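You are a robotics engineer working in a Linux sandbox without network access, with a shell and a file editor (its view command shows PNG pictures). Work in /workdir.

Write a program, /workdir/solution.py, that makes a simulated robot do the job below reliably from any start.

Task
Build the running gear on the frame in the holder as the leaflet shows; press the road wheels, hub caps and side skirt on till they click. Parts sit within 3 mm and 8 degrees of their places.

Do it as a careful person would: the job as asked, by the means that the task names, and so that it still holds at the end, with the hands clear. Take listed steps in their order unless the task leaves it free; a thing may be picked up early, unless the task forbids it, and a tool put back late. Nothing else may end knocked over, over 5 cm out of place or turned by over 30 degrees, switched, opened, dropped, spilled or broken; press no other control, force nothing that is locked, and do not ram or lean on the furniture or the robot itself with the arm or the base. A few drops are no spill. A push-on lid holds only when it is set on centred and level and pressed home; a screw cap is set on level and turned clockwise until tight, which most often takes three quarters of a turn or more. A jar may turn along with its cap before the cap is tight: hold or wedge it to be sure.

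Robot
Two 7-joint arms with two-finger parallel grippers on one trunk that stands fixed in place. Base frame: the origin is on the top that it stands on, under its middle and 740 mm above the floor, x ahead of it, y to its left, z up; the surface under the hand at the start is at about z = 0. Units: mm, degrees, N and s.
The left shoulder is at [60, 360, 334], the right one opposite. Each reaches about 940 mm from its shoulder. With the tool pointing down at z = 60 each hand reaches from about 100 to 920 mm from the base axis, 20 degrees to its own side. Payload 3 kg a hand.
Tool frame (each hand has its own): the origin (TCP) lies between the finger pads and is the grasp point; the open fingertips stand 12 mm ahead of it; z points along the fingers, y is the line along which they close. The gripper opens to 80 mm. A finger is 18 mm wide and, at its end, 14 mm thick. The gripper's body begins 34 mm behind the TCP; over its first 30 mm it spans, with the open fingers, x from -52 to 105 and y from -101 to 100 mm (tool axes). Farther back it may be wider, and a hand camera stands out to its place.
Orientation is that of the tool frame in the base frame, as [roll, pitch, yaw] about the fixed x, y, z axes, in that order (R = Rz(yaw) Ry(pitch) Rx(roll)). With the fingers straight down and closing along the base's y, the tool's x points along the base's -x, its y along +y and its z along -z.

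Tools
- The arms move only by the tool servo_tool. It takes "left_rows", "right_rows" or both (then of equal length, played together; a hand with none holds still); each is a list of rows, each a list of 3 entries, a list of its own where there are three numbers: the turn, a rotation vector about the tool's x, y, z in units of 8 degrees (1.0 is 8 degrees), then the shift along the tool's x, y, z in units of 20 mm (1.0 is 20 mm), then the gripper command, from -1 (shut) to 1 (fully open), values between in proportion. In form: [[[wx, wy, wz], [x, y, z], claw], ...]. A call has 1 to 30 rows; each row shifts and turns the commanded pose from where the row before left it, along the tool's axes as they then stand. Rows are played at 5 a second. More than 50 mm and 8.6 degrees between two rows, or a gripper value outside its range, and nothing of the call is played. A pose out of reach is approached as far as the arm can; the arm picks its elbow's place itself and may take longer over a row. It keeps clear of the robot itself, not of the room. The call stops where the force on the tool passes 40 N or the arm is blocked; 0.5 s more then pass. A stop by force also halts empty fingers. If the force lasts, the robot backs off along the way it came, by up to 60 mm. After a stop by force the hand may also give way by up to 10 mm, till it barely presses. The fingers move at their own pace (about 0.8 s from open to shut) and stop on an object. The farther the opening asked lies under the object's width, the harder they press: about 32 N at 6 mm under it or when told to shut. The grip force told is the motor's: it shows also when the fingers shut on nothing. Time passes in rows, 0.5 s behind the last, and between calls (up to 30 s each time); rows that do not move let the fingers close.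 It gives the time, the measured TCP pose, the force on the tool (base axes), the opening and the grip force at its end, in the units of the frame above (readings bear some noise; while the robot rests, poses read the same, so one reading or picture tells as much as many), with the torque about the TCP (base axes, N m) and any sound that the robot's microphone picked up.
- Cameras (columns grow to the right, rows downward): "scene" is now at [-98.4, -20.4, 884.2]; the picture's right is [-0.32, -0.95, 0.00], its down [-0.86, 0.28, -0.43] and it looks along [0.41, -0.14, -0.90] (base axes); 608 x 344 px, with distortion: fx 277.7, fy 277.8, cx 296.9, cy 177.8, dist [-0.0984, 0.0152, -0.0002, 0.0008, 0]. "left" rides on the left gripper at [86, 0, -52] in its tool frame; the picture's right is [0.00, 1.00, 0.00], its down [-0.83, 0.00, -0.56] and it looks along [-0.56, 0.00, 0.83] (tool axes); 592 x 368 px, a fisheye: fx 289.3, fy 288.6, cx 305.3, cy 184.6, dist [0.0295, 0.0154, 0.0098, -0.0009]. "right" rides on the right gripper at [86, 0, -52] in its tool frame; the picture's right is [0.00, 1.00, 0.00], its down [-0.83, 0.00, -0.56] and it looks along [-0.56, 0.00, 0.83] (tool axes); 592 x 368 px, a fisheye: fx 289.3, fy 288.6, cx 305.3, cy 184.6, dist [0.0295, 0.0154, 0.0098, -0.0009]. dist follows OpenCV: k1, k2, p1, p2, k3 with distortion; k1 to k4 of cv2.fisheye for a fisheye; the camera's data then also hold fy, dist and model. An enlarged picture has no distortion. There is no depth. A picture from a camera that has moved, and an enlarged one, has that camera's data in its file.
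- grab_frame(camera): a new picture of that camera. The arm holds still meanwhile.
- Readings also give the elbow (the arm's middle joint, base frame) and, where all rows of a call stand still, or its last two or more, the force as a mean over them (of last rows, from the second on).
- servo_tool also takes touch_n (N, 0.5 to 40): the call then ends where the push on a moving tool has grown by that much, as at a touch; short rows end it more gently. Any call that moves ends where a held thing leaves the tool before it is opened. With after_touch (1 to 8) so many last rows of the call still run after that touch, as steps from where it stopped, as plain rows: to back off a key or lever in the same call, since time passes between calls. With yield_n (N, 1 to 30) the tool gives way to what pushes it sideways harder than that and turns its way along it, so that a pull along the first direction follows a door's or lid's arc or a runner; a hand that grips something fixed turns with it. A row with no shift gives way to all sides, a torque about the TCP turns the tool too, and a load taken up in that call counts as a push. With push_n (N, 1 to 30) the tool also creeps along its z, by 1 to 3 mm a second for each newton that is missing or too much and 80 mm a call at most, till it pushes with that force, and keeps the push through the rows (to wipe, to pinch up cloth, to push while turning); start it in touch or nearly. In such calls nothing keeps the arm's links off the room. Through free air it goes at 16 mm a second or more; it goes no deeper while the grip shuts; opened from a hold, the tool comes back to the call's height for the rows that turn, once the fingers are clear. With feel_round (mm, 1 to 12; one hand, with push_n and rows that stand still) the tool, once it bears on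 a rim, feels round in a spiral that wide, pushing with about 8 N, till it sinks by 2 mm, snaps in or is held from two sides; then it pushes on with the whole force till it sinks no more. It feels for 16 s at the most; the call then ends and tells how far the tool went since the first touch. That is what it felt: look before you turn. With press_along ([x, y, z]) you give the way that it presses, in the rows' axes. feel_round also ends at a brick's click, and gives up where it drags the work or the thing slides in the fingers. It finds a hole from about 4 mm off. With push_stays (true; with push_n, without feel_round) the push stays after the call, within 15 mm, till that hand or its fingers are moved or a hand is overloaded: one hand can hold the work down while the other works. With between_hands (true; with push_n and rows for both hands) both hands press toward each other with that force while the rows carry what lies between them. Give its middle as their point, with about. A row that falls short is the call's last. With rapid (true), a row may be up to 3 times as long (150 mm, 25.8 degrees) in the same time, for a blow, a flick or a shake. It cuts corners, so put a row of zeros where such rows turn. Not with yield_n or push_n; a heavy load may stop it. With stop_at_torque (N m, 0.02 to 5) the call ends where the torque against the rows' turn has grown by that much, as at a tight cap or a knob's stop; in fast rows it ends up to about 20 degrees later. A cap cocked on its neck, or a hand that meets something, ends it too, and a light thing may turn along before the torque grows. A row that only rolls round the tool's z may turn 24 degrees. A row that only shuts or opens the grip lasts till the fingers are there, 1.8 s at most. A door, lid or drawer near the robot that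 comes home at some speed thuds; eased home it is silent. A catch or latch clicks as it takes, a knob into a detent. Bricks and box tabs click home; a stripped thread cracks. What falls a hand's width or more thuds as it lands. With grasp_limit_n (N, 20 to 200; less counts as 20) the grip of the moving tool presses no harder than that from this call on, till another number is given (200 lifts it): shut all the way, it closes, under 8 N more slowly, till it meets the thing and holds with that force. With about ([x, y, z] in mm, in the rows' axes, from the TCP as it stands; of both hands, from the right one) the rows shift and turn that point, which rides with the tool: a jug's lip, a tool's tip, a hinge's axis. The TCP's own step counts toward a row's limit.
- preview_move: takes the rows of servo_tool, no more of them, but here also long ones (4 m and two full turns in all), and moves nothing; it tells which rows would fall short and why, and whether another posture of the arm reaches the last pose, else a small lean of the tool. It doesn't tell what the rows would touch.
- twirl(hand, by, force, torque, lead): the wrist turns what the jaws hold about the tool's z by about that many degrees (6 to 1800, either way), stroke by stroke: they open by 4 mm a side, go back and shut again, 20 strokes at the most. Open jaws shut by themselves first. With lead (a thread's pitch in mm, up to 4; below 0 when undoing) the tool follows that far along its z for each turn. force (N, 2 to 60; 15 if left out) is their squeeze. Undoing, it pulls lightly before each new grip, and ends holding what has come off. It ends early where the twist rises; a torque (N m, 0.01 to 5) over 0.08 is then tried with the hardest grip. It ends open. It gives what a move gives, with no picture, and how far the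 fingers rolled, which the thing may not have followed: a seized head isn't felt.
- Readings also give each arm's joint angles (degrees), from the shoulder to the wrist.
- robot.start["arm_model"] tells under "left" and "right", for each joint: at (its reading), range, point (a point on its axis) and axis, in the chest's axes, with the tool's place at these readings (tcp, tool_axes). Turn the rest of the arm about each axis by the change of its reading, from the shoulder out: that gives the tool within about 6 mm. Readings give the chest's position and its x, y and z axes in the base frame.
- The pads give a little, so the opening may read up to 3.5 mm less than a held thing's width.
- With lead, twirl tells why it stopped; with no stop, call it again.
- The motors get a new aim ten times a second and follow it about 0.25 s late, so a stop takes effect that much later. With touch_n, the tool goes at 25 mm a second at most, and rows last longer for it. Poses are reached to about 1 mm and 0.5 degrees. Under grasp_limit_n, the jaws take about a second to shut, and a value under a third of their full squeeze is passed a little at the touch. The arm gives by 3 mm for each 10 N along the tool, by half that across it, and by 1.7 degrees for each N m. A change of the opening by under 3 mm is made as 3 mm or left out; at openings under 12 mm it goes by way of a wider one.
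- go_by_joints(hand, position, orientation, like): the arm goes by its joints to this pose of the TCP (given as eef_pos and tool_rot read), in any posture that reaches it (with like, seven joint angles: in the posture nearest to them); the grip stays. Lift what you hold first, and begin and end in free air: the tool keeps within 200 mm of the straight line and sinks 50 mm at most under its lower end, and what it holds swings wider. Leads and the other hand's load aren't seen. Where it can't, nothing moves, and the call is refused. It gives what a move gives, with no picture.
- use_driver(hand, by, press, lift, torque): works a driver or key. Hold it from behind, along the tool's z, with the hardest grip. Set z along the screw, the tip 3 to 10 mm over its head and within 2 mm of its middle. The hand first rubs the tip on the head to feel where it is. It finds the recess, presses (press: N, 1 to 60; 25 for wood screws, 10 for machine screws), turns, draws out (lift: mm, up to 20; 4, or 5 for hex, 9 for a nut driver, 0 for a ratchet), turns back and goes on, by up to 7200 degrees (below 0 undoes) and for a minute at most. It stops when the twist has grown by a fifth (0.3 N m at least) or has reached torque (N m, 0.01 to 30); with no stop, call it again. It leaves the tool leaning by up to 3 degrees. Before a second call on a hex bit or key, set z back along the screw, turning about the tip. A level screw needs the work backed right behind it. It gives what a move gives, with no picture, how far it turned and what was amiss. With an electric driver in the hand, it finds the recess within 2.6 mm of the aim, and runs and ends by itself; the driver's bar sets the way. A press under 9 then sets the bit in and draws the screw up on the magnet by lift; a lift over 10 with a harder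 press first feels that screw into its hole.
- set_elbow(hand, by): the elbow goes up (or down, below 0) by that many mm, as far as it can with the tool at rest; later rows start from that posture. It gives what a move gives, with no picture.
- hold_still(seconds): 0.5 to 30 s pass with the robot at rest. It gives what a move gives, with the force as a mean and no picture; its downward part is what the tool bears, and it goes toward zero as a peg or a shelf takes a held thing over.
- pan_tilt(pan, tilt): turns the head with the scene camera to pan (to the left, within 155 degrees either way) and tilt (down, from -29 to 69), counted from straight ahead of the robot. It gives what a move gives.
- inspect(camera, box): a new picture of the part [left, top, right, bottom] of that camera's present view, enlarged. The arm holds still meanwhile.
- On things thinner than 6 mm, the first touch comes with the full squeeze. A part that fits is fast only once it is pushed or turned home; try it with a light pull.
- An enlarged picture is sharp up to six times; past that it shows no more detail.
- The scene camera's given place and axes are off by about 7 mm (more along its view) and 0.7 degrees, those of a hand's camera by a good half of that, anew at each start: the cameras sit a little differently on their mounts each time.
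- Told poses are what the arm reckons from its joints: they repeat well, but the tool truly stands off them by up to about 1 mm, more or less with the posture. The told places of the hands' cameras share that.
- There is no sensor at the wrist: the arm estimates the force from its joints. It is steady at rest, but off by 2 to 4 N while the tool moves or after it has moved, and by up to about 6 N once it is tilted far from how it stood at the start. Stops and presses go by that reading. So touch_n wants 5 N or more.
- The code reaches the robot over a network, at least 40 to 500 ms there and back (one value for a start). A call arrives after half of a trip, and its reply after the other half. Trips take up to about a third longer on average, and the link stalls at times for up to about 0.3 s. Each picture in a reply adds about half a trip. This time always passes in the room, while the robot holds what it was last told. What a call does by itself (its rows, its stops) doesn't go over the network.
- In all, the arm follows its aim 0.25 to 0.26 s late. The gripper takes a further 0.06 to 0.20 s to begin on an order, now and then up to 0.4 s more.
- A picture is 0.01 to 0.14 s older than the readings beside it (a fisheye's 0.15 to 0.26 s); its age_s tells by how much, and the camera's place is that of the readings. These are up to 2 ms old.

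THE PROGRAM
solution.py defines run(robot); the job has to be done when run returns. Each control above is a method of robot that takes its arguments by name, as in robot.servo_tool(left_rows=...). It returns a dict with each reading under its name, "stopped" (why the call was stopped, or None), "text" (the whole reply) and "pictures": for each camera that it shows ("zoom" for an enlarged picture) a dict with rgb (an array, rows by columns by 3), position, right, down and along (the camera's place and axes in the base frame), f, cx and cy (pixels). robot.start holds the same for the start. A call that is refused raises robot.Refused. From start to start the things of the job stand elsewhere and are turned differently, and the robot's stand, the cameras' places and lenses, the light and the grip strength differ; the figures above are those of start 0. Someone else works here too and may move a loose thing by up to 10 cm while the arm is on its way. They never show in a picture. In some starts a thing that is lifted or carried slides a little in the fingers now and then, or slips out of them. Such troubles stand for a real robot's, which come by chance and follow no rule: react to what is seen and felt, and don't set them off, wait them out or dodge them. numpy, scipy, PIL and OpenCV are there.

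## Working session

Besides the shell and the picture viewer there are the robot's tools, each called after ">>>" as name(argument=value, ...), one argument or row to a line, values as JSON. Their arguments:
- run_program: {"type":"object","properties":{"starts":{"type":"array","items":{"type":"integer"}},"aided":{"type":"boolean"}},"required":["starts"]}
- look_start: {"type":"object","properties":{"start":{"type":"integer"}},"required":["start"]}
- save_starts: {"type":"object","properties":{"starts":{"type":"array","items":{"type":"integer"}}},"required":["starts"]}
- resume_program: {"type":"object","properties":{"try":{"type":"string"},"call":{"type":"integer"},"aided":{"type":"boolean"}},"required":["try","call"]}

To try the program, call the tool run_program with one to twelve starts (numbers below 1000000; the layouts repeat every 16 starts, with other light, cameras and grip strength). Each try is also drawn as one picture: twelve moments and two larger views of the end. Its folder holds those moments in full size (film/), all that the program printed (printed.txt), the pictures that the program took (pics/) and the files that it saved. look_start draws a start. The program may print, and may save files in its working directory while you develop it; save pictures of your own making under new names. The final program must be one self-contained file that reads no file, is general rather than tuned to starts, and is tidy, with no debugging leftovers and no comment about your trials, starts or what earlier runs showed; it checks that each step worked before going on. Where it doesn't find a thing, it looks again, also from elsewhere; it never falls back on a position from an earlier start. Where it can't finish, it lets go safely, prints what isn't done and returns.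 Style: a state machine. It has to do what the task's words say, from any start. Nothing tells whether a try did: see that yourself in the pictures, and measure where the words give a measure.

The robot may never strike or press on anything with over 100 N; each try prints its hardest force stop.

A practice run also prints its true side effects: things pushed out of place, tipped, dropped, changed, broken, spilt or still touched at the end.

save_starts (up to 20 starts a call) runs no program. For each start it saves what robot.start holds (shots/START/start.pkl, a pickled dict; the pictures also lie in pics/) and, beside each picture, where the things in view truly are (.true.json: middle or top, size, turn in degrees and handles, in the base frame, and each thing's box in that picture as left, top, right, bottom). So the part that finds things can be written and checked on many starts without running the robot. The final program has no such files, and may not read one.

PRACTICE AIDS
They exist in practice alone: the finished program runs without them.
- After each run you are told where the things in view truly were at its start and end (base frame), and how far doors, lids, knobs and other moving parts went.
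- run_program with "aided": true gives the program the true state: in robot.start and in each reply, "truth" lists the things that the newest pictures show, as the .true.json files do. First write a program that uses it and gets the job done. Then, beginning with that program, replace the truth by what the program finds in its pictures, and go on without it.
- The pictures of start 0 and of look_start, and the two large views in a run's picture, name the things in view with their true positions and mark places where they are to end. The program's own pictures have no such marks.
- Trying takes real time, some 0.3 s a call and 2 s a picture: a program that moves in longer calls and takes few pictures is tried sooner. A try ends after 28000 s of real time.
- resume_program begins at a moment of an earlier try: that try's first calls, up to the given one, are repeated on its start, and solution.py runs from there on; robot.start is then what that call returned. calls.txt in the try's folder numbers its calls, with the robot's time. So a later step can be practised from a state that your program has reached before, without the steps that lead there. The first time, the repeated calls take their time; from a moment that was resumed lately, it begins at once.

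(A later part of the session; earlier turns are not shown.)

```bash
cd /workdir && cat dev/src/c_parts.py dev/src/d_arm.py
```

```text
# ------------------------------------------------------------------ the kit

WHEEL_PINS = [(-11, y) for y in (-100, -60, -20, 20, 60, 100)]
IDLER_PIN, SPROCKET_PIN = (1, 139), (1, -139)
POSTS = [(29, 85), (29, -85)]
SKIRT_HOLES = [(9, 85), (9, -85)]
MAT_TOP, TRAY_FLOOR, PLATE_TOP = 2.0, 6.0, 13.0
WHEEL_PIN_TOP, END_PIN_TOP, POST_TOP = 26.2, 37.2, 42.0


@dataclass(eq=False)
class Kind:
    """The shape and looks of a thing.

    Its stencil names a channel and the distances from the outline at which that channel is
    high and at which it is low. Its turns are the yaws, and its slides the lengthwise shifts,
    that the stencil can't tell apart. It counts as seen where the share `least` of its edges
    in view is found. Its rough edges are of use only once its pose is nearly known.
    """
    name: str
    outline: np.ndarray
    height: float
    stencil: tuple
    edges: list
    turns: tuple = (0,)
    slides: tuple = (0,)
    least: float = 0.72
    rough_edges: tuple = ()

    def __post_init__(self):
        self.width, self.length = np.ptp(self.outline[:, :2], axis=0)
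        self.is_round = self.length < 1.1 * self.width

    def in_full(self):
        return replace(self, edges=[*self.edges, *self.rough_edges])

    def rise(self, tilt):
        """How far the thing stands above and below its middle when it is tilted."""
        return np.abs([np.sin(np.radians(tilt)), np.cos(np.radians(tilt))]) @ (self.width, self.height) / 2


@dataclass(eq=False)
class Part:
    """A loose part. One that has fallen is turned from its pose by the tilt, about y at its middle."""
    kind: Kind
    at: np.ndarray
    tilt: float = 0.0
    is_examined: bool = False

    def top(self):
        return self.at[2] + self.kind.height / 2 + self.kind.rise(self.tilt)

    def facing(self):
        return rotation(self.at) @ rotation(pose(pitch=self.tilt))[:, 2]

    def face_as(self, earlier):
        """A small part on its side hardly shows which face is which; it is taken not to have spun round."""
        if self.kind.is_round and abs(self.facing()[2]) < 0.5 and self.facing() @ earlier.facing() < -0.5:
            self.tilt = wrapped(self.tilt + 180)


def flat(channel, contour, z):
    return Edge(channel, contour, ((0, z),))


def faces(channel, contour, *heights, slack=0.25):
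    """A contour on a part's top, on its underside, or on both."""
    return [Edge(channel, contour, ((0, z),), facing=1 if z else -1, slack=slack) for z in heights]


def swing_arm(pin):
    """The light arm that is moulded on the frame beside a road wheel's pin."""
    corners = [(8.5, -2.45, 0), (18.9, -2.45, 0), (18.9, 2.45, 0), (8.5, 2.45, 0)]
    corners = to_base(pose(*pin, yaw=40.3), corners)[:, :2]
    return np.vstack([segment(corners[i], corners[i + 1], 2) for i in range(3)])


def tooth(yaw):
    corners = [(12.1, -1.7, 0), (13.8, -1.4, 0), (13.8, 1.4, 0), (12.1, 1.7, 0)]
    corners = to_base(pose(yaw=yaw), corners)[:, :2]
    return np.vstack([segment(corners[i], corners[i + 1], 2) for i in range(3)])


def track_loop(thickness, spacing):
    """The track's inner face, or the loop that lies that thickness outside it."""
    pulleys = [(7, -139, 15), (7, 139, 15), (-5, 100, 17), (-5, -100, 17)]
    return belt([(x, y, radius + thickness) for x, y, radius in pulleys], spacing)


PLATE = rectangle(36.9, 164.8, 8)
FRAME = Kind('frame', PLATE, PLATE_TOP, ('tan', (-25, -15, -6), (5, 10, 18)), [
    flat('light', PLATE, PLATE_TOP),
    flat('light', np.vstack([swing_arm(pin) for pin in WHEEL_PINS]), 13.6),
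    flat('light', np.vstack([circle(1.8, pin, 6) for pin in WHEEL_PINS]), WHEEL_PIN_TOP),
], turns=(0, 180))

WHEEL = Kind('road wheel', circle(16), 16, ('light', (-12, -9, -6), (-1.5,)), [
    flat('light', circle(13.0), 16),
])

IDLER_SIDE = ((-1.2, 16), (0, 14.8), (0, 0.4), (-0.4, 0))
IDLER = Kind('idler', circle(14), 16, ('olive', (-8, -5, -2), (10, 14)), [
    Edge('dark', circle(14), IDLER_SIDE),
    flat('light', hollow(circle(3.25, count=24)), 16),
], rough_edges=(Edge('olive', circle(14), IDLER_SIDE),))

SPROCKET = Kind('sprocket', circle(14), 16, ('steel', (-7, -4), (10, 14)), [
    flat('light', hollow(circle(4.9, count=36)), 16),
    flat('light', np.vstack([tooth(yaw) for yaw in range(0, 360, 30)]), 15.6),
], turns=(-10, -5, 0, 5, 10, 15))

CAP_SIDE = ((-7, 11), (-3.5, 10.6), (0, 9.15), (0, 0))
CAP = Kind('hub cap', circle(7.5), 11, ('red', (-5, -2), (9,)), [Edge('red', circle(7.5), CAP_SIDE)])

TRACK = Kind('track', track_loop(4.5, 6), 18, ('dark', (-2.5,), (-20, 14)), [
    Edge('dark', hollow(track_loop(0, 4)), ((0, 18), (0, 0))),
    Edge('light', hollow(track_loop(0, 6)), ((0, 18),), is_crease=True),
], turns=(0, 180), slides=(0, -16, 16), least=0.6,
    rough_edges=(Edge('dark', track_loop(4.3, 3), ((0, 17), (0, 1))),))

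SKIRT = Kind('side skirt', rectangle(17, 118, 5), 9, ('tan', (-3, -8), (7, 12)), [
    flat('light', rectangle(17, 118, 5), 9),
    flat('light', np.vstack([hollow(circle(3.75, hole, 20)) for hole in SKIRT_HOLES]), 9),
], turns=(0, 180))

TRAY = Kind('tray', rectangle(85, 135, 4), 11, ('blue', (-3, -9), (3, 9)), [
    Edge('blue', rectangle(85, 135, 10), ((0, 11), (0, 4))),
], least=0.45)

# The leaflet is known by the foot of its face, which leans back.
LEAFLET_LEAN, LEAFLET_TOP = 0.53, 265
LEAFLET = Kind('leaflet', rectangle(30, 210, 10), 0, ('steel', (-2, -6, -12), (4, 8, 14)), [
    flat('steel', segment((-26, 200), (-26, -200), 8), 0),
])

# How the parts look when they may lie any way up. The last edges tell their two faces apart.
FALLEN = {
    WHEEL: replace(WHEEL, stencil=('dark', (-14, -10, -6), (8, 12)), edges=[
        Silhouette('dark', circle(16), ((-0.8, 16), (0, 15), (0, 1), (-0.8, 0)), slack=0.3),
        *faces('light', circle(13, count=32), 16, 0), *faces('any', circle(3.2, count=16), 0)]),
    IDLER: replace(IDLER, edges=[
        Silhouette('any', circle(14), IDLER_SIDE, slack=0.3),
        *faces('any', circle(3.25, count=16), 16, 0), *faces('any', circle(10.7, count=16), 16)]),
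    SPROCKET: replace(SPROCKET, edges=[
        Silhouette('any', circle(13.3), ((0, 16), (0, 0)), slack=0.45),
        *faces('any', circle(4.9, count=32), 16, 0),
        *faces('light', hollow(circle(5.55, count=40)), 0, slack=0.08)]),
    CAP: replace(CAP, edges=[
        Silhouette('red', circle(7.5), CAP_SIDE, slack=0.3), *faces('any', circle(2.8, count=16), 0)]),
    TRACK: replace(TRACK, edges=[replace(edge, slack=0.4) for edge in TRACK.in_full().edges]),
    SKIRT: replace(SKIRT, stencil=('tan', (-6, -12), (7, 12)), least=0.86, edges=[
        Silhouette('any', SKIRT.outline, ((0, 9), (0, 0)), slack=0.3),
        *faces('light', SKIRT.edges[1].contour, 9, 0)]),
}


# ------------------------------------------------------------------ finding things

def likely_places(view, kind, area, floor, count):
    """The best few poses of the kind's stencil within the area, taken to lie on that floor."""
    step = 1.5 if kind.is_round else 3.0
    channel, highs, lows = kind.stencil
    image, shown, places = view.plan(channel, area, floor + kind.height, step)
    if not shown.any():
        return []
    image = cv2.GaussianBlur(np.where(shown, image, np.median(image[shown])), (0, 0), 0.7)
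    half = int((np.hypot(kind.width, kind.length) / 2 + 1.5 * max(lows)) / step) + 2
    yaws = [0] if kind.is_round else range(-90, 270 if kind is TRACK else 90, 3)
    scores = []
    for yaw in yaws:
        kernel = np.zeros((2 * half + 1, 2 * half + 1), np.float32)
        for distances, sign in ((highs, 1), (lows, -1)):
            points = np.vstack([raised(grown(kind.outline, by), 0) for by in distances])
            cells = np.rint(to_base(pose(yaw=yaw), points)[:, :2] / step).astype(int) + half
            np.add.at(kernel, tuple(cells.T), sign / len(cells))
        scores.append(cv2.filter2D(image, -1, kernel, borderType=cv2.BORDER_REPLICATE))
    score, turn, found = np.max(scores, 0), np.argmax(scores, 0), []
    while len(found) < count and score.max() > 0.15:
        cell = np.unravel_index(score.argmax(), score.shape)
        found.append(pose(*places[cell], floor, yaws[turn[cell]]))
        score[np.linalg.norm(places - places[cell], axis=-1) < 0.8 * kind.width] = 0
    return found


def lowered(view, kind, at, floor):
    """The pose on that floor at which the thing's top shows where it does at `at`."""
    x, y, _ = along_ray(view, at[:3] + (0, 0, kind.height), floor + kind.height)
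    return pose(x, y, floor, *at[3:])


def fit_thing(view, kind, guess, spread, span, turns=None, arrange=lambda values: values):
    """The best of the fits that begin at the guess, turned each way that it may lie."""
    reaches = (2, 1, 0.5, 0.3) if kind.is_round else (5, 3, 1.5, 0.8, 0.5)
    spread = np.multiply(spread, [1, 1, 1, len(kind.turns) > 1 or not kind.is_round, 1, 1])
    fits = [adjust([view], kind.edges, guess + pose(yaw=turn), spread, span, reaches, arrange)
            for turn in turns or kind.turns]
    return max(fits, key=lambda fit: fit[1])


def find(views, kind, area, floor_at, count):
    """Poses of the things of a kind that lie in the area, the best seen first."""
    found, span = [], 5 if kind.is_round else 12
    spread = 20, 20, 0.2 if kind.is_round else 0, 6, 0, 0
    for view in views:
        for place in likely_places(view, kind, area, MAT_TOP, count):
            guess = lowered(view, kind, place, floor_at(place))
            fits = [fit_thing(view, kind, composed(guess, pose(y=slide)), spread, span)
                    for slide in kind.slides]
            at, support, in_view = max(fits, key=lambda fit: fit[1])
            if support > kind.least and in_view > 0.4:
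                found.append((support + 0.2 * in_view, at))
    kept = []
    for _, at in sorted(found, key=lambda fit: -fit[0]):
        if all(apart(at, other) > 0.7 * kind.length for other in kept):
            kept.append(at)
    return kept


def find_fallen(views, kind, place, head):
    """The part that views from several sides show where the head saw a change, or None.

    It may lie any way up, and on top of other things. A long part's faces aren't told apart.
    """
    def arrange(values):
        middle = pose(z=kind.height / 2)
        return composed(composed(values * (1, 1, 1, 1, 0, 1), middle + pose(pitch=values[4])), -middle)

    def fit(guess, span):
        spread = 20, 20, 15, 30, 30, 0 if kind.is_round else 10
        return adjust(views, FALLEN[kind].edges, guess, spread, span, (6, 4, 3, 2, 1, 0.6), arrange)

    def worth(fit):
        (_, _, z, _, tilt, roll), support, in_view = fit
        lowest = z + kind.height / 2 - kind.rise(tilt) - kind.length / 2 * abs(np.sin(np.radians(roll)))
        return (support - 0.4) * in_view - max(0, place[2] - 3 - lowest) / 200

    turns = (0, 45, 90, 135) if kind.is_round else (0, 180)
    tilts = range(-170, 180, 45) if kind.is_round else [0] if kind is TRACK else range(-80, 81, 40)
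    heights, spans = ([5], [25]) if kind.is_round else ([0, 12, 24, 36], [25, 8])
    found = max((fit(lowered(head, kind, place, place[2] + z) + pose(yaw=turn, pitch=tilt), span)
                 for turn, tilt, z, span in product(turns, tilts, heights, spans)), key=worth)
    nudges = [sign * nudge for nudge in np.diag([4, 8, 6, 2, 12, 4]) for sign in (1, -1)]
    for nudge in [] if kind.is_round else 2 * nudges:
        found = max(found, fit(found[0] + nudge, 0), key=worth)
    if kind.is_round:
        found = max(found, fit(found[0] + pose(pitch=180), 0), key=worth)
    values, support, in_view = found
    if support < FALLEN[kind].least - 0.1 or in_view < 0.25:
        return None
    at, tilt = values * (1, 1, 1, 1, 0, 1), wrapped(values[4])
    if abs(tilt) > 90 and not kind.is_round:
        at, tilt = at * (1, 1, 1, 1, 0, -1) + pose(yaw=180), -wrapped(tilt + 180)
    if abs(wrapped(tilt, 180)) < 8:
        at[3], tilt = 0 if kind.is_round else at[3], 180.0 * (abs(tilt) > 90)
    return Part(kind, at, tilt, is_examined=True)


def shows_print(view, at):
    """Tells whether a skirt at that pose shows its camouflage; its underside is plain."""
    pixels = view.project(to_base(at, list(product(range(-11, 3), range(-70, 70), [SKIRT.height]))))
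    redness = view.sample(view.shade(), pixels[None, view.shows(pixels)])[0, :, 0]
    return np.ptp(np.percentile(redness, (3, 97))) > 0.12


def rough_cast(view):
    """The camera's colour cast, as the brightest things show it: the arms, the walls and the leaflet."""
    light = view.colour.mean(-1) * (view.colour.max(-1) < 250)
    return view.cast + np.median(view.shade()[light >= np.percentile(light, 75)], 0) - WHITE_SHADE


def colour_cast(view, frame):
    """The camera's colour cast, as the frame's plate shows it."""
    pixels = view.project(to_base(frame, raised(grown(PLATE, -12), PLATE_TOP)))
    shades = view.sample(view.shade(), pixels[None, view.shows(pixels)])[0]
    return view.cast + np.median(shades, 0) - PLATE_SHADE


def calibrate(pictures, frame, frame_spread, mount_spread, spans):
    """Fits the frame's pose and the camera's mount error to pictures of the bare frame.

    The pins repeat, so that a fit may lock on one pitch away; it then needs an unlikely mount.
    """
    views, spread = [View(picture) for picture in pictures], np.r_[frame_spread, mount_spread]

    def arrange(values):
        for view in views:
            view.remount(values[6:])
        return values[:6]

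    def fit(x, y, depth, span):
        start = np.r_[frame + pose(x, y), pose(z=depth)]
        values, support, _ = adjust(
            views, FRAME.edges, start, spread, span, (5, 4, 3, 2, 1, 0.5, 0.5), arrange)
        return values, support - np.square(values[6:] / mount_spread).sum() / 100

    shifts = {share * frame_spread[0] for share in (0, -0.8, 0.8)}
    values, worth = max(starmap(fit, product(shifts, shifts, (0, -6, 6), spans)), key=lambda fit: fit[1])
    arrange(values)
    cast = np.mean([colour_cast(view, values[:6]) for view in views], 0)
    return values[:6], values[6:], cast, worth


# ------------------------------------------------------------------ the arms

TOOL_DOWN = np.diag([-1.0, 1.0, -1.0])
FINGERTIP = 12.0
GIVE = 0.33  # mm that the arm yields along the tool for each N
LIGHT_PUSH = 6  # a hard push is eased to this before it is taken off

# Where the wrist moves freely: its distance from its own base, and the least from the other's.
WRIST = (0, 0, 207)
EASY_REACH, BERTH = (300, 788), 178


class Arm:
    """One arm. In its hand's frame z is up, the fingers close along y, and the camera is at -x."""

    def __init__(self, robot, name):
        self.robot, self.name = robot, name
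        self.side = 1 if name == 'left' else -1
        shoulder = robot.start['arm_model'][name]['point'][0]
        self.base = np.add(robot.start['chest position'], shoulder)[:2]
        self.aim = pose()
        self.read(robot.start)
        self.aim, self.first_at, self.opening = self.at.copy(), self.at, min(self.gap, 80.0)
        self.mount, self.cast, self.frame = np.zeros(6), np.zeros(2), None
        self.easy_yaw, self.is_parked, self.clicks = -90 * self.side, False, 0
        self.rest_pose = pose(400, 380 * self.side, 450, self.easy_yaw)

    def winding(self, at):
        """How far the hand is turned inward from pointing away from the arm's base."""
        azimuth = np.degrees(np.arctan2(at[1] - self.base[1], at[0] - self.base[0]))
        return wrapped(self.side * (azimuth - at[3]) - 45) + 45, azimuth

    def unwound(self, at):
        """The same pose, with the yaw that the wrist gets to without passing its stop."""
        winding, azimuth = self.winding(at)
        return pose(*at[:3], azimuth - self.side * winding, *at[4:])

    def may_take(self, at):
        """The wrist may not lean far out to the arm's own side: the elbow would follow, to the wall."""
        winding, azimuth = self.winding(at)
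        outward = self.side * to_local(pose(*at[:3], azimuth), to_base(at, WRIST))[1]
        return self.strain(at) < 35 and -112 < winding < 204 and outward < 75

    def strain(self, at):
        """How far the hand's pose takes the wrist out of its easy reach."""
        wrist = to_base(at, WRIST)
        own, other = apart(wrist, self.base), apart(wrist, self.base * (1, -1))
        return max(0, EASY_REACH[0] - own, own - EASY_REACH[1], BERTH - other)

    def read(self, reply):
        tool = Rotation.from_euler('xyz', reply[self.name + '_tool_rot'], degrees=True)
        self.at = pose_of(reply[self.name + '_eef_pos'], tool.as_matrix() @ TOOL_DOWN, self.aim[3])
        self.gap, self.was_stopped = reply[self.name + '_finger_gap'], bool(reply.get('stopped'))
        self.is_twisted = abs(reply[self.name + '_joint angles'][2]) > 50

    def rows(self, stops, pace, swing):
        """Rows that lead from the present aim through the stops in straight lines."""
        rows, here = [], self.aim
        for stop in stops:
            way = stop - here
            count = max(1, np.linalg.norm(way[:3]) / pace, np.linalg.norm(way[3:]) / swing)
            for step in np.linspace(here, stop, int(np.ceil(count)) + 1)[1:]:
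                axes = rotation(here) @ TOOL_DOWN
                turn = Rotation.from_matrix(axes.T @ rotation(step) @ TOOL_DOWN)
                rows.append([(turn.as_rotvec(degrees=True) / 8).tolist(),
                             ((step - here)[:3] @ axes / 20).tolist(), self.opening / 40 - 1])
                here = step
        return rows

    def play(self, rows, **options):
        for first in range(0, len(rows), 30):
            reply = self.robot.servo_tool(**{self.name + '_rows': rows[first:first + 30]}, **options)
            self.clicks += 'snap' in str(reply.get('heard'))
            if reply['stopped']:
                break
        return reply

    def go(self, *stops, pace=45.0, swing=8.0, rest=1, **options):
        """Moves through the stops, and tells whether the hand got to the last."""
        moving = np.ptp([self.aim, *stops], axis=0) > 1e-6
        reply = self.play(self.rows([*stops] + [stops[-1]] * rest, pace, swing), **options)
        self.aim = stops[-1].copy()
        self.read(reply)
        astray = np.abs(self.at - self.aim) > (3, 3, 6, 1, 1, 1)
        if reply['stopped']:
            astray |= moving
        self.aim[astray] = self.at[astray]
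        return not (reply['stopped'] or astray.any())

    def swing_to(self, goal):
        """Goes to a pose in free air by the joints, into the posture with the elbow on top."""
        winding, azimuth = self.winding(goal)
        tool = Rotation.from_matrix(rotation(goal) @ TOOL_DOWN).as_euler('xyz', degrees=True)
        try:
            reply = self.robot.go_by_joints(
                hand=self.name, position=goal[:3].tolist(), orientation=tool.tolist(),
                like=[-self.side * azimuth, 0, 0, 140, 0, 45, -winding])
        except self.robot.Refused:
            return False
        self.aim = self.unwound(goal)
        self.read(reply)
        if reply['stopped']:
            self.aim = self.at.copy()
        return not reply['stopped']

    def rise_to(self, z, **options):
        return self.go(at_height(self.aim, z), **options)

    def touch_down(self, z, force=7.0, pace=3.0):
        """Goes down to z or until it touches something, and tells whether it did touch."""
        self.rise_to(z, pace=pace, rest=0, touch_n=force)
        return self.was_stopped

    def touches_twice(self, z, **options):
        """As touch_down, but the joints' friction is not taken for a touch, as it doesn't come again."""
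        return self.touch_down(z, **options) and (self.at[2] < z + 2.5 or self.touch_down(z, **options))

    def settle(self, goal, tolerance):
        """Steers the hand to where it reads the goal; its joints stick by about a millimetre."""
        for _ in range(5):
            miss = goal - self.at
            if (np.abs(miss) <= tolerance).all():
                break
            self.go(self.aim + miss * (np.abs(miss) > np.divide(tolerance, 2)))

    def press(self, force, *stops, rest=8, **options):
        """Pushes down with a force, through any stops, and then takes the push off again."""
        end = stops[-1] if stops else self.aim
        reply = self.play(self.rows([*stops] + [end] * rest, 4.0, 1.0), push_n=force, **options)
        self.aim = end.copy()
        if force > 3 * LIGHT_PUSH and not reply['stopped']:
            reply = self.play(self.rows([end] * 4, 1.0, 1.0), push_n=LIGHT_PUSH, **options)
        self.read(reply)
        if self.was_stopped:
            self.aim = self.at.copy()
        else:
            self.aim[2] = self.at[2] - GIVE * max(0.0, reply[self.name + '_force'][2])
            self.rise_to(self.at[2], pace=3.0, rest=0)

    def grip(self, opening):
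        self.opening = opening
        self.read(self.play(self.rows([self.aim], 1.0, 1.0)))

    def reaches(self, *stops):
        rows = self.rows(stops, 200.0, 45.0)
        return 'every row is in reach' in self.robot.preview_move(**{self.name + '_rows': rows})['text']

    def picture(self):
        return self.robot.grab_frame(camera=self.name)['pictures'][self.name]

    def view(self):
        return View(self.picture(), self.mount, self.cast)

    def close_view(self, point=(0, 0, 0), size=(180, 130)):
        """An enlarged view round a point in the hand's frame."""
        wide = View(self.robot.start['pictures'][self.name], self.mount)
        middle = wide.project(to_base(self.first_at, point))
        corner = np.clip(middle - np.divide(size, 2) + (0, 5), 0, wide.size - size).astype(int)
        picture = self.robot.inspect(camera=self.name, box=[*corner.tolist(), *(corner + size).tolist()])
        return View(picture['pictures']['zoom'], self.mount, self.cast)
```

```bash
cd /workdir && cat dev/src/e_table.py
```

```text
# ------------------------------------------------------------------ the table

@dataclass(eq=False)
class Seat:
    """A place on the frame.

    The part meets it with its underside at the height `entry`, and goes home with that many
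    clicks under the force.
    """
    name: str
    kind: Kind
    place: np.ndarray
    entry: float
    force: float
    clicks: int
    is_filled: bool = False
    is_fast: bool = False


def seats_in_order():
    wheels = sorted(enumerate(WHEEL_PINS[::-1], 1), key=lambda item: (item[1][1] < 0, abs(item[1][1])))
    return [
        *(Seat(f'road wheel {number}', WHEEL, pose(*pin, 15), WHEEL_PIN_TOP, 25, 1)
          for number, pin in wheels),
        Seat('sprocket', SPROCKET, pose(*SPROCKET_PIN, 15), END_PIN_TOP, 8, 0),
        Seat('idler', IDLER, pose(*IDLER_PIN, 15), END_PIN_TOP, 8, 0),
        Seat('front hub cap', CAP, pose(*IDLER_PIN, 31.5), END_PIN_TOP, 16, 1),
        Seat('rear hub cap', CAP, pose(*SPROCKET_PIN, 31.5), END_PIN_TOP, 16, 1),
        Seat('track', TRACK, pose(-6, 0, 14), 42, 8, 0),
        Seat('side skirt', SKIRT, pose(20, 0, 33), POST_TOP, 25, 1),
    ]


def shows_seated(view, frame, seat):
    kind, place = seat.kind.in_full(), composed(frame, seat.place)
    turns = None if kind.is_round else [0]
    at, support, _ = fit_thing(view, kind, place, (1.5, 1.5, 0.7, 1, 0, 0), 3, turns)
    return support > 0.55 * kind.least and apart(at, place) < 3


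# Obstacles are rows (x, y, top): points with all that lies below them taken as solid.

def obstacle_of(part):
    return to_base(part.at, raised(np.vstack([part.kind.outline, np.zeros(4)]), part.top() - part.at[2]))


HOLDER = np.vstack([
    raised(rectangle(50.3, 178, 4), 8), raised(rectangle(12, 200, 5), 10),
    raised(rectangle(42.7, 170.6, 4), PLATE_TOP + 0.5),
    *(raised(circle(3, pin, 8), WHEEL_PIN_TOP) for pin in WHEEL_PINS),
    *(raised(circle(4, pin, 8), END_PIN_TOP) for pin in (IDLER_PIN, SPROCKET_PIN)),
    *(raised(circle(6, post, 16), POST_TOP) for post in POSTS),
])

TRAY_RIM = np.vstack([raised(grown(TRAY.outline, by), TRAY.height) for by in (0, -3)])

LEAFLET_FACE = np.array([(-30 + LEAFLET_LEAN * z, y, z) for y in np.linspace(-215, 215, 30)
                         for z in (*range(0, 90, 3), *range(90, LEAFLET_TOP + 10, 10))])

# The hands keep within these bounds beyond the holder and to its right, where the room has walls.
WALLS = np.vstack([raised(segment(*ends, 15), z) for z in (40, 100, 170, 250, 400)
                   for ends in (((360, 700), (360, -650)), ((360, -650), (-300, -650)))])

HEAD_POLE = np.vstack([raised(rectangle(65, 35, 6), 40),
                       *(raised(rectangle(35, 35, 6), z) for z in (120, 250, 900))])


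def robot_body(arms):
    bases = np.vstack([circle(100, arm.base) for arm in arms])
    return np.vstack([HEAD_POLE, *(raised(bases, z) for z in (60, 120, 250, 400))])


class Table:
    """What is known of the things on the table."""

    def __init__(self, frame, arms):
        self.frame, self.seats, self.robot_body = frame, seats_in_order(), robot_body(arms)
        self.leaflet, self.trays, self.loose = None, [], []

    def area(self):
        return 70, self.frame[0] + 320, self.frame[1] - 640, self.frame[1] + 600

    def floor(self, at):
        """The height of what a part lies on there."""
        def lies_on(kind, place):
            return (np.abs(to_local(place, at[:3])[:2]) < (kind.width / 2, kind.length / 2)).all()

        if lies_on(FRAME, self.frame):
            return PLATE_TOP
        return TRAY_FLOOR if any(lies_on(TRAY, tray) for tray in self.trays) else MAT_TOP

    def is_at_frame(self, at):
        return (np.abs(to_local(self.frame, at[:3])[:2]) < (70, 200)).all()

    def wanted(self):
        return Counter(seat.kind for seat in self.seats if not seat.is_filled)

    def note(self, views, area, kinds):
        """Records the loose parts of these kinds that the views show, and returns them."""
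        seen = [Part(kind, at) for kind in kinds
                for at in find(views, kind, area, self.floor, self.wanted()[kind] + 2)
                if self.may_lie(kind, at)]
        for part in seen:
            only_one = sum(seat.kind is part.kind for seat in self.seats) == 1
            self.loose = [other for other in self.loose if other in seen
                          or not (apart(other.at, part.at) < 12 or only_one and other.kind is part.kind)]
            if not (only_one and any(other.kind is part.kind for other in self.loose)):
                self.loose.append(part)
        return [part for part in seen if part in self.loose]

    def known(self):
        """All parts whose places are known, built in or loose."""
        return [Part(seat.kind, composed(self.frame, seat.place))
                for seat in self.seats if seat.is_filled] + self.loose

    def may_lie(self, kind, at):
        """Rules out parts that are built in or closely examined, and those that the leaflet pictures."""
        if self.leaflet is not None:
            x, y, _ = to_local(self.leaflet, at[:3])
            if x > -30 and abs(y) < 270:
                return False
        return all(apart(at, part.at) > 14 for part in self.known()
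                   if part.kind is kind and (part.is_examined or part not in self.loose))

    def obstacles(self, but=None):
        points = [self.robot_body, WALLS + self.frame[:3], to_base(self.frame, HOLDER)]
        points += [to_base(tray, TRAY_RIM) for tray in self.trays]
        points += [obstacle_of(part) for part in self.known() if part is not but]
        if self.leaflet is not None:
            points.append(to_base(self.leaflet, LEAFLET_FACE))
        return np.vstack(points)


# Shapes are rows (x0, x1, half width, bottom): boxes that are open toward the top.

def hand_shape(opening):
    return np.array([(-9, 9, opening / 2 + 14, -FINGERTIP), (-10.5, 10.5, opening / 2 + 26, 7),
                     (-35, 35, 93, 34), (-35, 35, 101, 44), (-105, 52, 25, 34)])


def clearance(shape, at, obstacles):
    """The room that the shape has at that pose, up to 30 mm; below 0 where it collides."""
    reach = np.abs(shape[:, :3]).max() + 70 + 2 * abs(at[4])
    near = obstacles[(np.abs(obstacles[:, :2] - at[:2]) < reach).all(1)]
    if abs(at[4]) > 15:
        near = np.vstack([near[near[:, 2] > depth] - (0, 0, depth) for depth in (0, 12, 24)])
    x, y, z = to_local(at, near).T[..., None]
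    x0, x1, half_width, bottom = shape.T
    room = np.maximum(np.maximum(x0 - x, x - x1), np.maximum(np.abs(y) - half_width, bottom - z))
    return room.min(initial=30.0)


def route(table, arm, start, goal, shape):
    """Stops from one raised pose to another: straight, or by way of a lane along the frame."""
    obstacles, z = table.obstacles(), max(min(start[2], 200), min(goal[2], 200))
    routes = [[goal]]
    for x in table.frame[0] + np.array([50, 20, -10, -35, -60]):
        leave, arrive = pose(x, start[1], z, *start[3:]), pose(x, goal[1], z, *goal[3:])
        turn = [pose(x, table.frame[1], z, *at[3:]) for at in (start, goal)]
        routes += [[leave, goal], [arrive, goal], [leave, arrive, goal], [leave, *turn, arrive, goal]]

    def legs(stops):
        return zip([start] + stops, stops)

    def room(stops):
        poses = [at for here, there in legs(stops) for at in np.linspace(
            here, there, int(np.linalg.norm((there - here) * (1, 1, 1, 3, 0, 0)) / 15) + 2)]
        strain = max(map(arm.strain, poses)) - max(arm.strain(start), arm.strain(goal))
        return min(enough, *(clearance(shape, at, obstacles) for at in poses)) - strain / 8

    enough = min(12.0, clearance(shape, start, obstacles), clearance(shape, goal, obstacles))
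    routes.sort(key=lambda stops: sum(apart(*leg) + 10 for leg in legs(stops)))
    return next((stops for stops in routes if room(stops) > enough - 0.5), None) or max(routes, key=room)


# ------------------------------------------------------------------ planning

@dataclass(frozen=True)
class Handling:
    """How a kind is held: the TCP's height over its underside and the gap that it leaves.

    A long part is held off its middle by one of the offsets, so that the camera sees an end.
    It is looked at in the fingers that far `aside` from its seat, where it stands out.
    """
    height: float
    gap: float
    offsets: tuple = (0,)
    aside: float = 0


HANDLING = {
    WHEEL: Handling(14.5, 30.8), IDLER: Handling(14.5, 27), SPROCKET: Handling(14.5, 26.8),
    CAP: Handling(14.5, 13.9), TRACK: Handling(14.5, 52.8, (56, 48, 40, 30), aside=-120),
    SKIRT: Handling(13.5, 33, (15, 8, 25)),
}
LEAST_ROOM = 2.5

# How far the hand may pitch and roll with its fingertips on the table.
PITCHES, ROLL = np.array([-32, -20, -12, 0, 12, 20, 32, 48]), 25
TIPS_BACK = 113  # a part that is let go with more tilt than this falls on its top


class Purpose(Enum):
    SEAT = auto()
    STAGE = auto()
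    DRAG = auto()
    HOOK = auto()


@dataclass(eq=False)
class Plan:
    """An arm takes a part at `grip`, a pose in the part's frame, and brings it to the goal.

    The hand may lean sideways by a few degrees while it takes the part, to gain room.
    A fallen part still has the plan's tilt at the goal.
    """
    purpose: Purpose
    arm: Arm
    part: Part
    grip: np.ndarray
    lean: float
    opening: float
    room: float
    goal: np.ndarray = None
    tilt: float = 0.0

    def hand(self, at):
        return self.arm.unwound(composed(at, self.grip))

    def start(self):
        return leaning(self.hand(self.part.at), self.lean)

    def ending_at(self, place):
        """The plan that lays the part on the place, as nearly upright as the hand can tip it."""
        kind, fallen = self.part.kind, rotation(pose(pitch=self.part.tilt))
        yaw, limits = 0, (-ROLL, ROLL)
        if kind.is_round:
            yaw, limits = self.grip[3], PITCHES[[0, -1]] - self.grip[4]
        x, _, z = fallen[:, 2] @ rotation(pose(yaw=yaw))
        pitch = np.clip(-np.degrees(np.arctan2(x, z)), *limits)
        turn = composed(pose(yaw=yaw, pitch=pitch), pose(yaw=-yaw))
        tilt = np.degrees(np.arccos(np.clip(rotation(turn)[2] @ fallen[:, 2], -1, 1)))
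        if tilt > TIPS_BACK:
            turn, tilt = pose(), abs(self.part.tilt)
        middle = composed(place, turn + pose(z=kind.rise(tilt)))
        return replace(self, goal=composed(middle, pose(z=-kind.height / 2)), tilt=tilt)

    def may_end(self, obstacles):
        hand = self.hand(self.goal)
        return self.arm.may_take(hand) and clearance(hand_shape(self.opening), hand, obstacles) > 6

    def cost(self):
        start, kind, arm = self.start(), self.part.kind, self.arm
        offset = HANDLING[kind].offsets[0] * (self.purpose is Purpose.SEAT)
        tightness = 4 * max(0, 6 - self.room) - self.room / 10 + 3 * (self.opening < kind.width + 12)
        odd_grip = (abs(self.lean) + abs(np.hypot(*self.grip[:2]) - offset) / 5
                    + (abs(self.grip[4]) + self.grip[2]) / 4)
        way = (abs(start[3] - arm.easy_yaw) / 15 + 2 * arm.is_parked
               + (apart(start, arm.base) + apart(start, self.goal)) / 60)
        strain = (arm.strain(start) + arm.strain(self.hand(self.goal))) / 2
        work_left = 5 * (self.purpose is not Purpose.SEAT) + min(self.tilt, 140) / 2
        return tightness + odd_grip + way + strain + work_left


def leaning(hand, lean):
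    return hand + pose(z=abs(lean) / 4, roll=lean)


def grasps(purpose, arms, part, offsets, obstacles, pitches=(0,)):
    """The ways to take the part that leave the hand some room."""
    kind, rise = part.kind, part.kind.rise(part.tilt)
    yaws, leans = (range(0, 360, 15), [0]) if kind.is_round else ((-90, 90), (0, 4, -4))
    lowest = HANDLING[kind].height - FINGERTIP + kind.height / 2 - rise
    spare = (max(5.5, rise - 9) if kind.is_round else max(0, 2 * rise - 8)) * part.is_examined
    heights, least_room = {lowest, lowest + spare}, 0 if part.is_examined else LEAST_ROOM
    for yaw, offset, lean, pitch, height in product(yaws, offsets, leans, pitches, heights):
        tips = pose(-offset, 0, height + abs(pitch) / 9, pitch=pitch)
        grip = composed(pose(yaw=yaw), composed(tips, pose(z=FINGERTIP)))
        hand = leaning(composed(part.at, grip), lean)
        takers = [arm for arm in arms if arm.may_take(hand)]
        for opening in kind.width + np.array([16, 10, 6]) if takers else ():
            room = clearance(hand_shape(opening), hand, obstacles)
            if room > least_room:
                yield from (Plan(purpose, arm, part, grip, lean, opening, room) for arm in takers)
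            if room > 6:
                break


def seating_plans(table, arms, part, seat, obstacles):
    """Plans that bring the part straight to its seat, with the hand at its easy yaw there."""
    place = composed(table.frame, seat.place)
    for plan in grasps(Purpose.SEAT, arms, part, HANDLING[part.kind].offsets, obstacles):
        plan.goal = pose(*place[:3], plan.arm.easy_yaw - plan.grip[3]) if part.kind.is_round else place
        if abs(plan.hand(plan.goal)[3] - plan.arm.easy_yaw) < 45:
            yield plan


def free_places(table, part, shifts, turns, obstacles):
    """Poses off the frame where the part would lie clear of other things, the nearest first."""
    kind = part.kind
    shape = np.array([(-kind.width / 2, kind.width / 2, kind.length / 2, -1)])
    changes = sorted(product(shifts, turns), key=lambda change: np.hypot(*change[0]) + abs(change[1]))
    for (x, y), turn in changes:
        at = pose(part.at[0] + x, part.at[1] + y, 0, part.at[3] + turn)
        at[2] = table.floor(at)
        if not table.is_at_frame(at) and clearance(shape, at, obstacles) > 8:
            yield at


def lane_shifts(table, part):
    """Shifts that bring a part to the lane between the robot and the frame."""
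    return [table.frame[:2] - part.at[:2] + shift
            for shift in product(range(-190, -100, 20), range(-60, 61, 30))]


def table_shifts(table, part):
    """Shifts that bring a part to places all round the frame."""
    return [table.frame[:2] - part.at[:2] + shift
            for shift in product(range(-250, 280, 25), range(-525, 526, 25))]


def bench(arm, places, pitches, obstacles):
    """The first of the places, with a yaw, where the arm may hold its hand upright and at these pitches."""
    def suits(hand):
        in_reach = not arm.strain(hand) and arm.may_take(hand)
        return in_reach and clearance(hand_shape(48), hand, obstacles) > 5

    tips = [composed(pose(z=4, pitch=by), pose(z=FINGERTIP)) for by in {0, *pitches}]
    choices = product(range(len(places)), (0, 45, -45, 90, -90, 135, -135, 180))
    for rank, turn in sorted(choices, key=lambda choice: choice[0] + abs(choice[1])):
        at = pose(*places[rank][:3], arm.easy_yaw + turn)
        if all(suits(composed(at, tip)) for tip in tips):
            return at
    return None


def fetching_plans(table, arms, part, obstacles):
    """Plans that take a small part with a pitched hand, and stand it up within easy reach."""
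    roomy = np.array([(-45, 45, 45, 14), (-25, 25, 25, 1)])
    places = [at for at in free_places(table, part, table_shifts(table, part), [0], obstacles)
              if clearance(roomy, at, obstacles) > 0]
    bench_for = cache(lambda arm, *pitches: bench(arm, places, pitches, obstacles))
    for plan in grasps(Purpose.STAGE, arms, part, [0], obstacles, PITCHES):
        trial = plan.ending_at(pose())
        needed = trial.hand(trial.goal)[4]
        pitch = min(PITCHES[PITCHES * np.sign(needed) > abs(needed) - 1], key=abs, default=0)
        stays_upside_down = trial.tilt > TIPS_BACK
        at = bench_for(plan.arm, pitch, PITCHES[-1] * stays_upside_down)
        if at is not None and not (stays_upside_down and apart(at, part.at) < 20):
            yield plan.ending_at(at - pose(yaw=plan.grip[3]))


def looks_at(table, arm, kind, place):
    """Up to three poses from which the arm's camera sees the place from different sides."""
    def suits(look):
        in_reach = arm.strain(look) < 15 and arm.may_take(look)
        return in_reach and clearance(hand_shape(80), look, obstacles) > 8

    obstacles, looks = table.obstacles(), []
    for turn in (0, 60, -60, 120, -120, 180):
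        over = arm.unwound(pose(*place[:2], 100 if kind.is_round else 190, arm.easy_yaw + turn))
        looks += islice(filter(suits, (composed(over, pose(x)) for x in (0, -40, 40, -80, -120))), 1)
    return sorted(looks[:3], key=lambda look: look[3])


def staging_plans(table, arms, part, seat, obstacles):
    """Plans that lay a long part down again where it can be taken as its seat needs it."""
    offsets = np.linspace(-0.3, 0.3, 7) * part.kind.length
    plans = list(grasps(Purpose.STAGE, arms, part, offsets, obstacles))
    turns = wrapped(table.frame[3] - part.at[3] + np.array([0, 25, -25, 155, -155]))
    for at in free_places(table, part, lane_shifts(table, part), turns, obstacles) if plans else ():
        onward = seating_plans(table, arms, Part(part.kind, at), seat, obstacles)
        if any(plan.room > 12 and plan.arm.winding(plan.start())[0] < 190 for plan in onward):
            fitting = [plan for plan in (plan.ending_at(at) for plan in plans) if plan.may_end(obstacles)]
            if fitting:
                return fitting
    return []


def dragging_plans(table, arms, part, obstacles):
    """Plans that slide a flat part by two fingertips on its top to where the hand has more room."""
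    def room(at):
        plans = grasps(Purpose.SEAT, arms, Part(part.kind, at), HANDLING[part.kind].offsets[:1], obstacles)
        return min(9, max((plan.room for plan in plans), default=0)) - apart(at, part.at) / 100

    shifts = [(x, 0) for x in range(-70, 70, 2)]
    skew = wrapped(table.frame[3] - part.at[3], 180)
    goal = max(free_places(table, part, shifts, [skew], obstacles), key=room, default=part.at)
    if room(part.at) > 3.5 or room(goal) < LEAST_ROOM:
        return
    for arm, yaw, x in product(arms, (0, 180), (0, -8)):
        grip = composed(pose(yaw=yaw), pose(x, 0, part.kind.height + FINGERTIP + abs(part.tilt) / 6))
        hand = composed(part.at, grip)
        hand_room = clearance(hand_shape(80), hand, obstacles)
        if arm.may_take(hand) and hand_room > LEAST_ROOM:
            yield Plan(Purpose.DRAG, arm, part, grip, 0, 80.0, hand_room, goal)


def hooking_plans(table, arms, part, obstacles):
    """Plans that pull a track off the frame's near edge, by two fingertips in its loop."""
    x = to_local(table.frame, part.at[:3])[0]
    places = free_places(table, part, [(to - x, 0) for to in (-125, -145)], [0], obstacles)
    for place, arm, yaw in product(islice(places, int(-70 < x < -30)), arms, (0, 180)):
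        hand = pose(part.at[0] - 4, part.at[1], 10 + FINGERTIP, part.at[3] + yaw)
        grip, goal = composed(inverted(part.at), hand), pose(*place[:2], *part.at[2:])
        plan = Plan(Purpose.HOOK, arm, part, grip, 0, 80.0, 6, goal)
        if arm.may_take(hand) and plan.may_end(obstacles):
            yield plan


def plans_for(table, arms, seat, cost=Plan.cost):
    """Plans toward filling the seat, the best first."""
    def best(plans):
        ranked = sorted(plans, key=cost)
        by_other_arm = [plan for plan in ranked[3:] if plan.arm is not ranked[0].arm]
        return ranked[:3] + by_other_arm[:3] + ranked[3:99:8]

    parts = [(part, table.obstacles(but=part)) for part in table.loose if part.kind is seat.kind]
    direct = []
    for part, obstacles in parts:
        plans = [] if part.tilt else list(seating_plans(table, arms, part, seat, obstacles))
        if part.kind.is_round and all(plan.arm.strain(plan.start()) for plan in plans):
            plans += fetching_plans(table, arms, part, obstacles)
        direct += plans
    yield from best(direct)
    for part, obstacles in parts:
        if part.kind.is_round:
            yield from best(fetching_plans(table, arms, part, obstacles))
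            continue
        if part.kind is SKIRT and abs(part.tilt) < 40 and part.at[2] < PLATE_TOP + 5:
            yield from best(dragging_plans(table, arms, part, obstacles))
        hooks = hooking_plans(table, arms, part, obstacles) if part.kind is TRACK else []
        yield from best([*hooks, *staging_plans(table, arms, part, seat, obstacles)])
```

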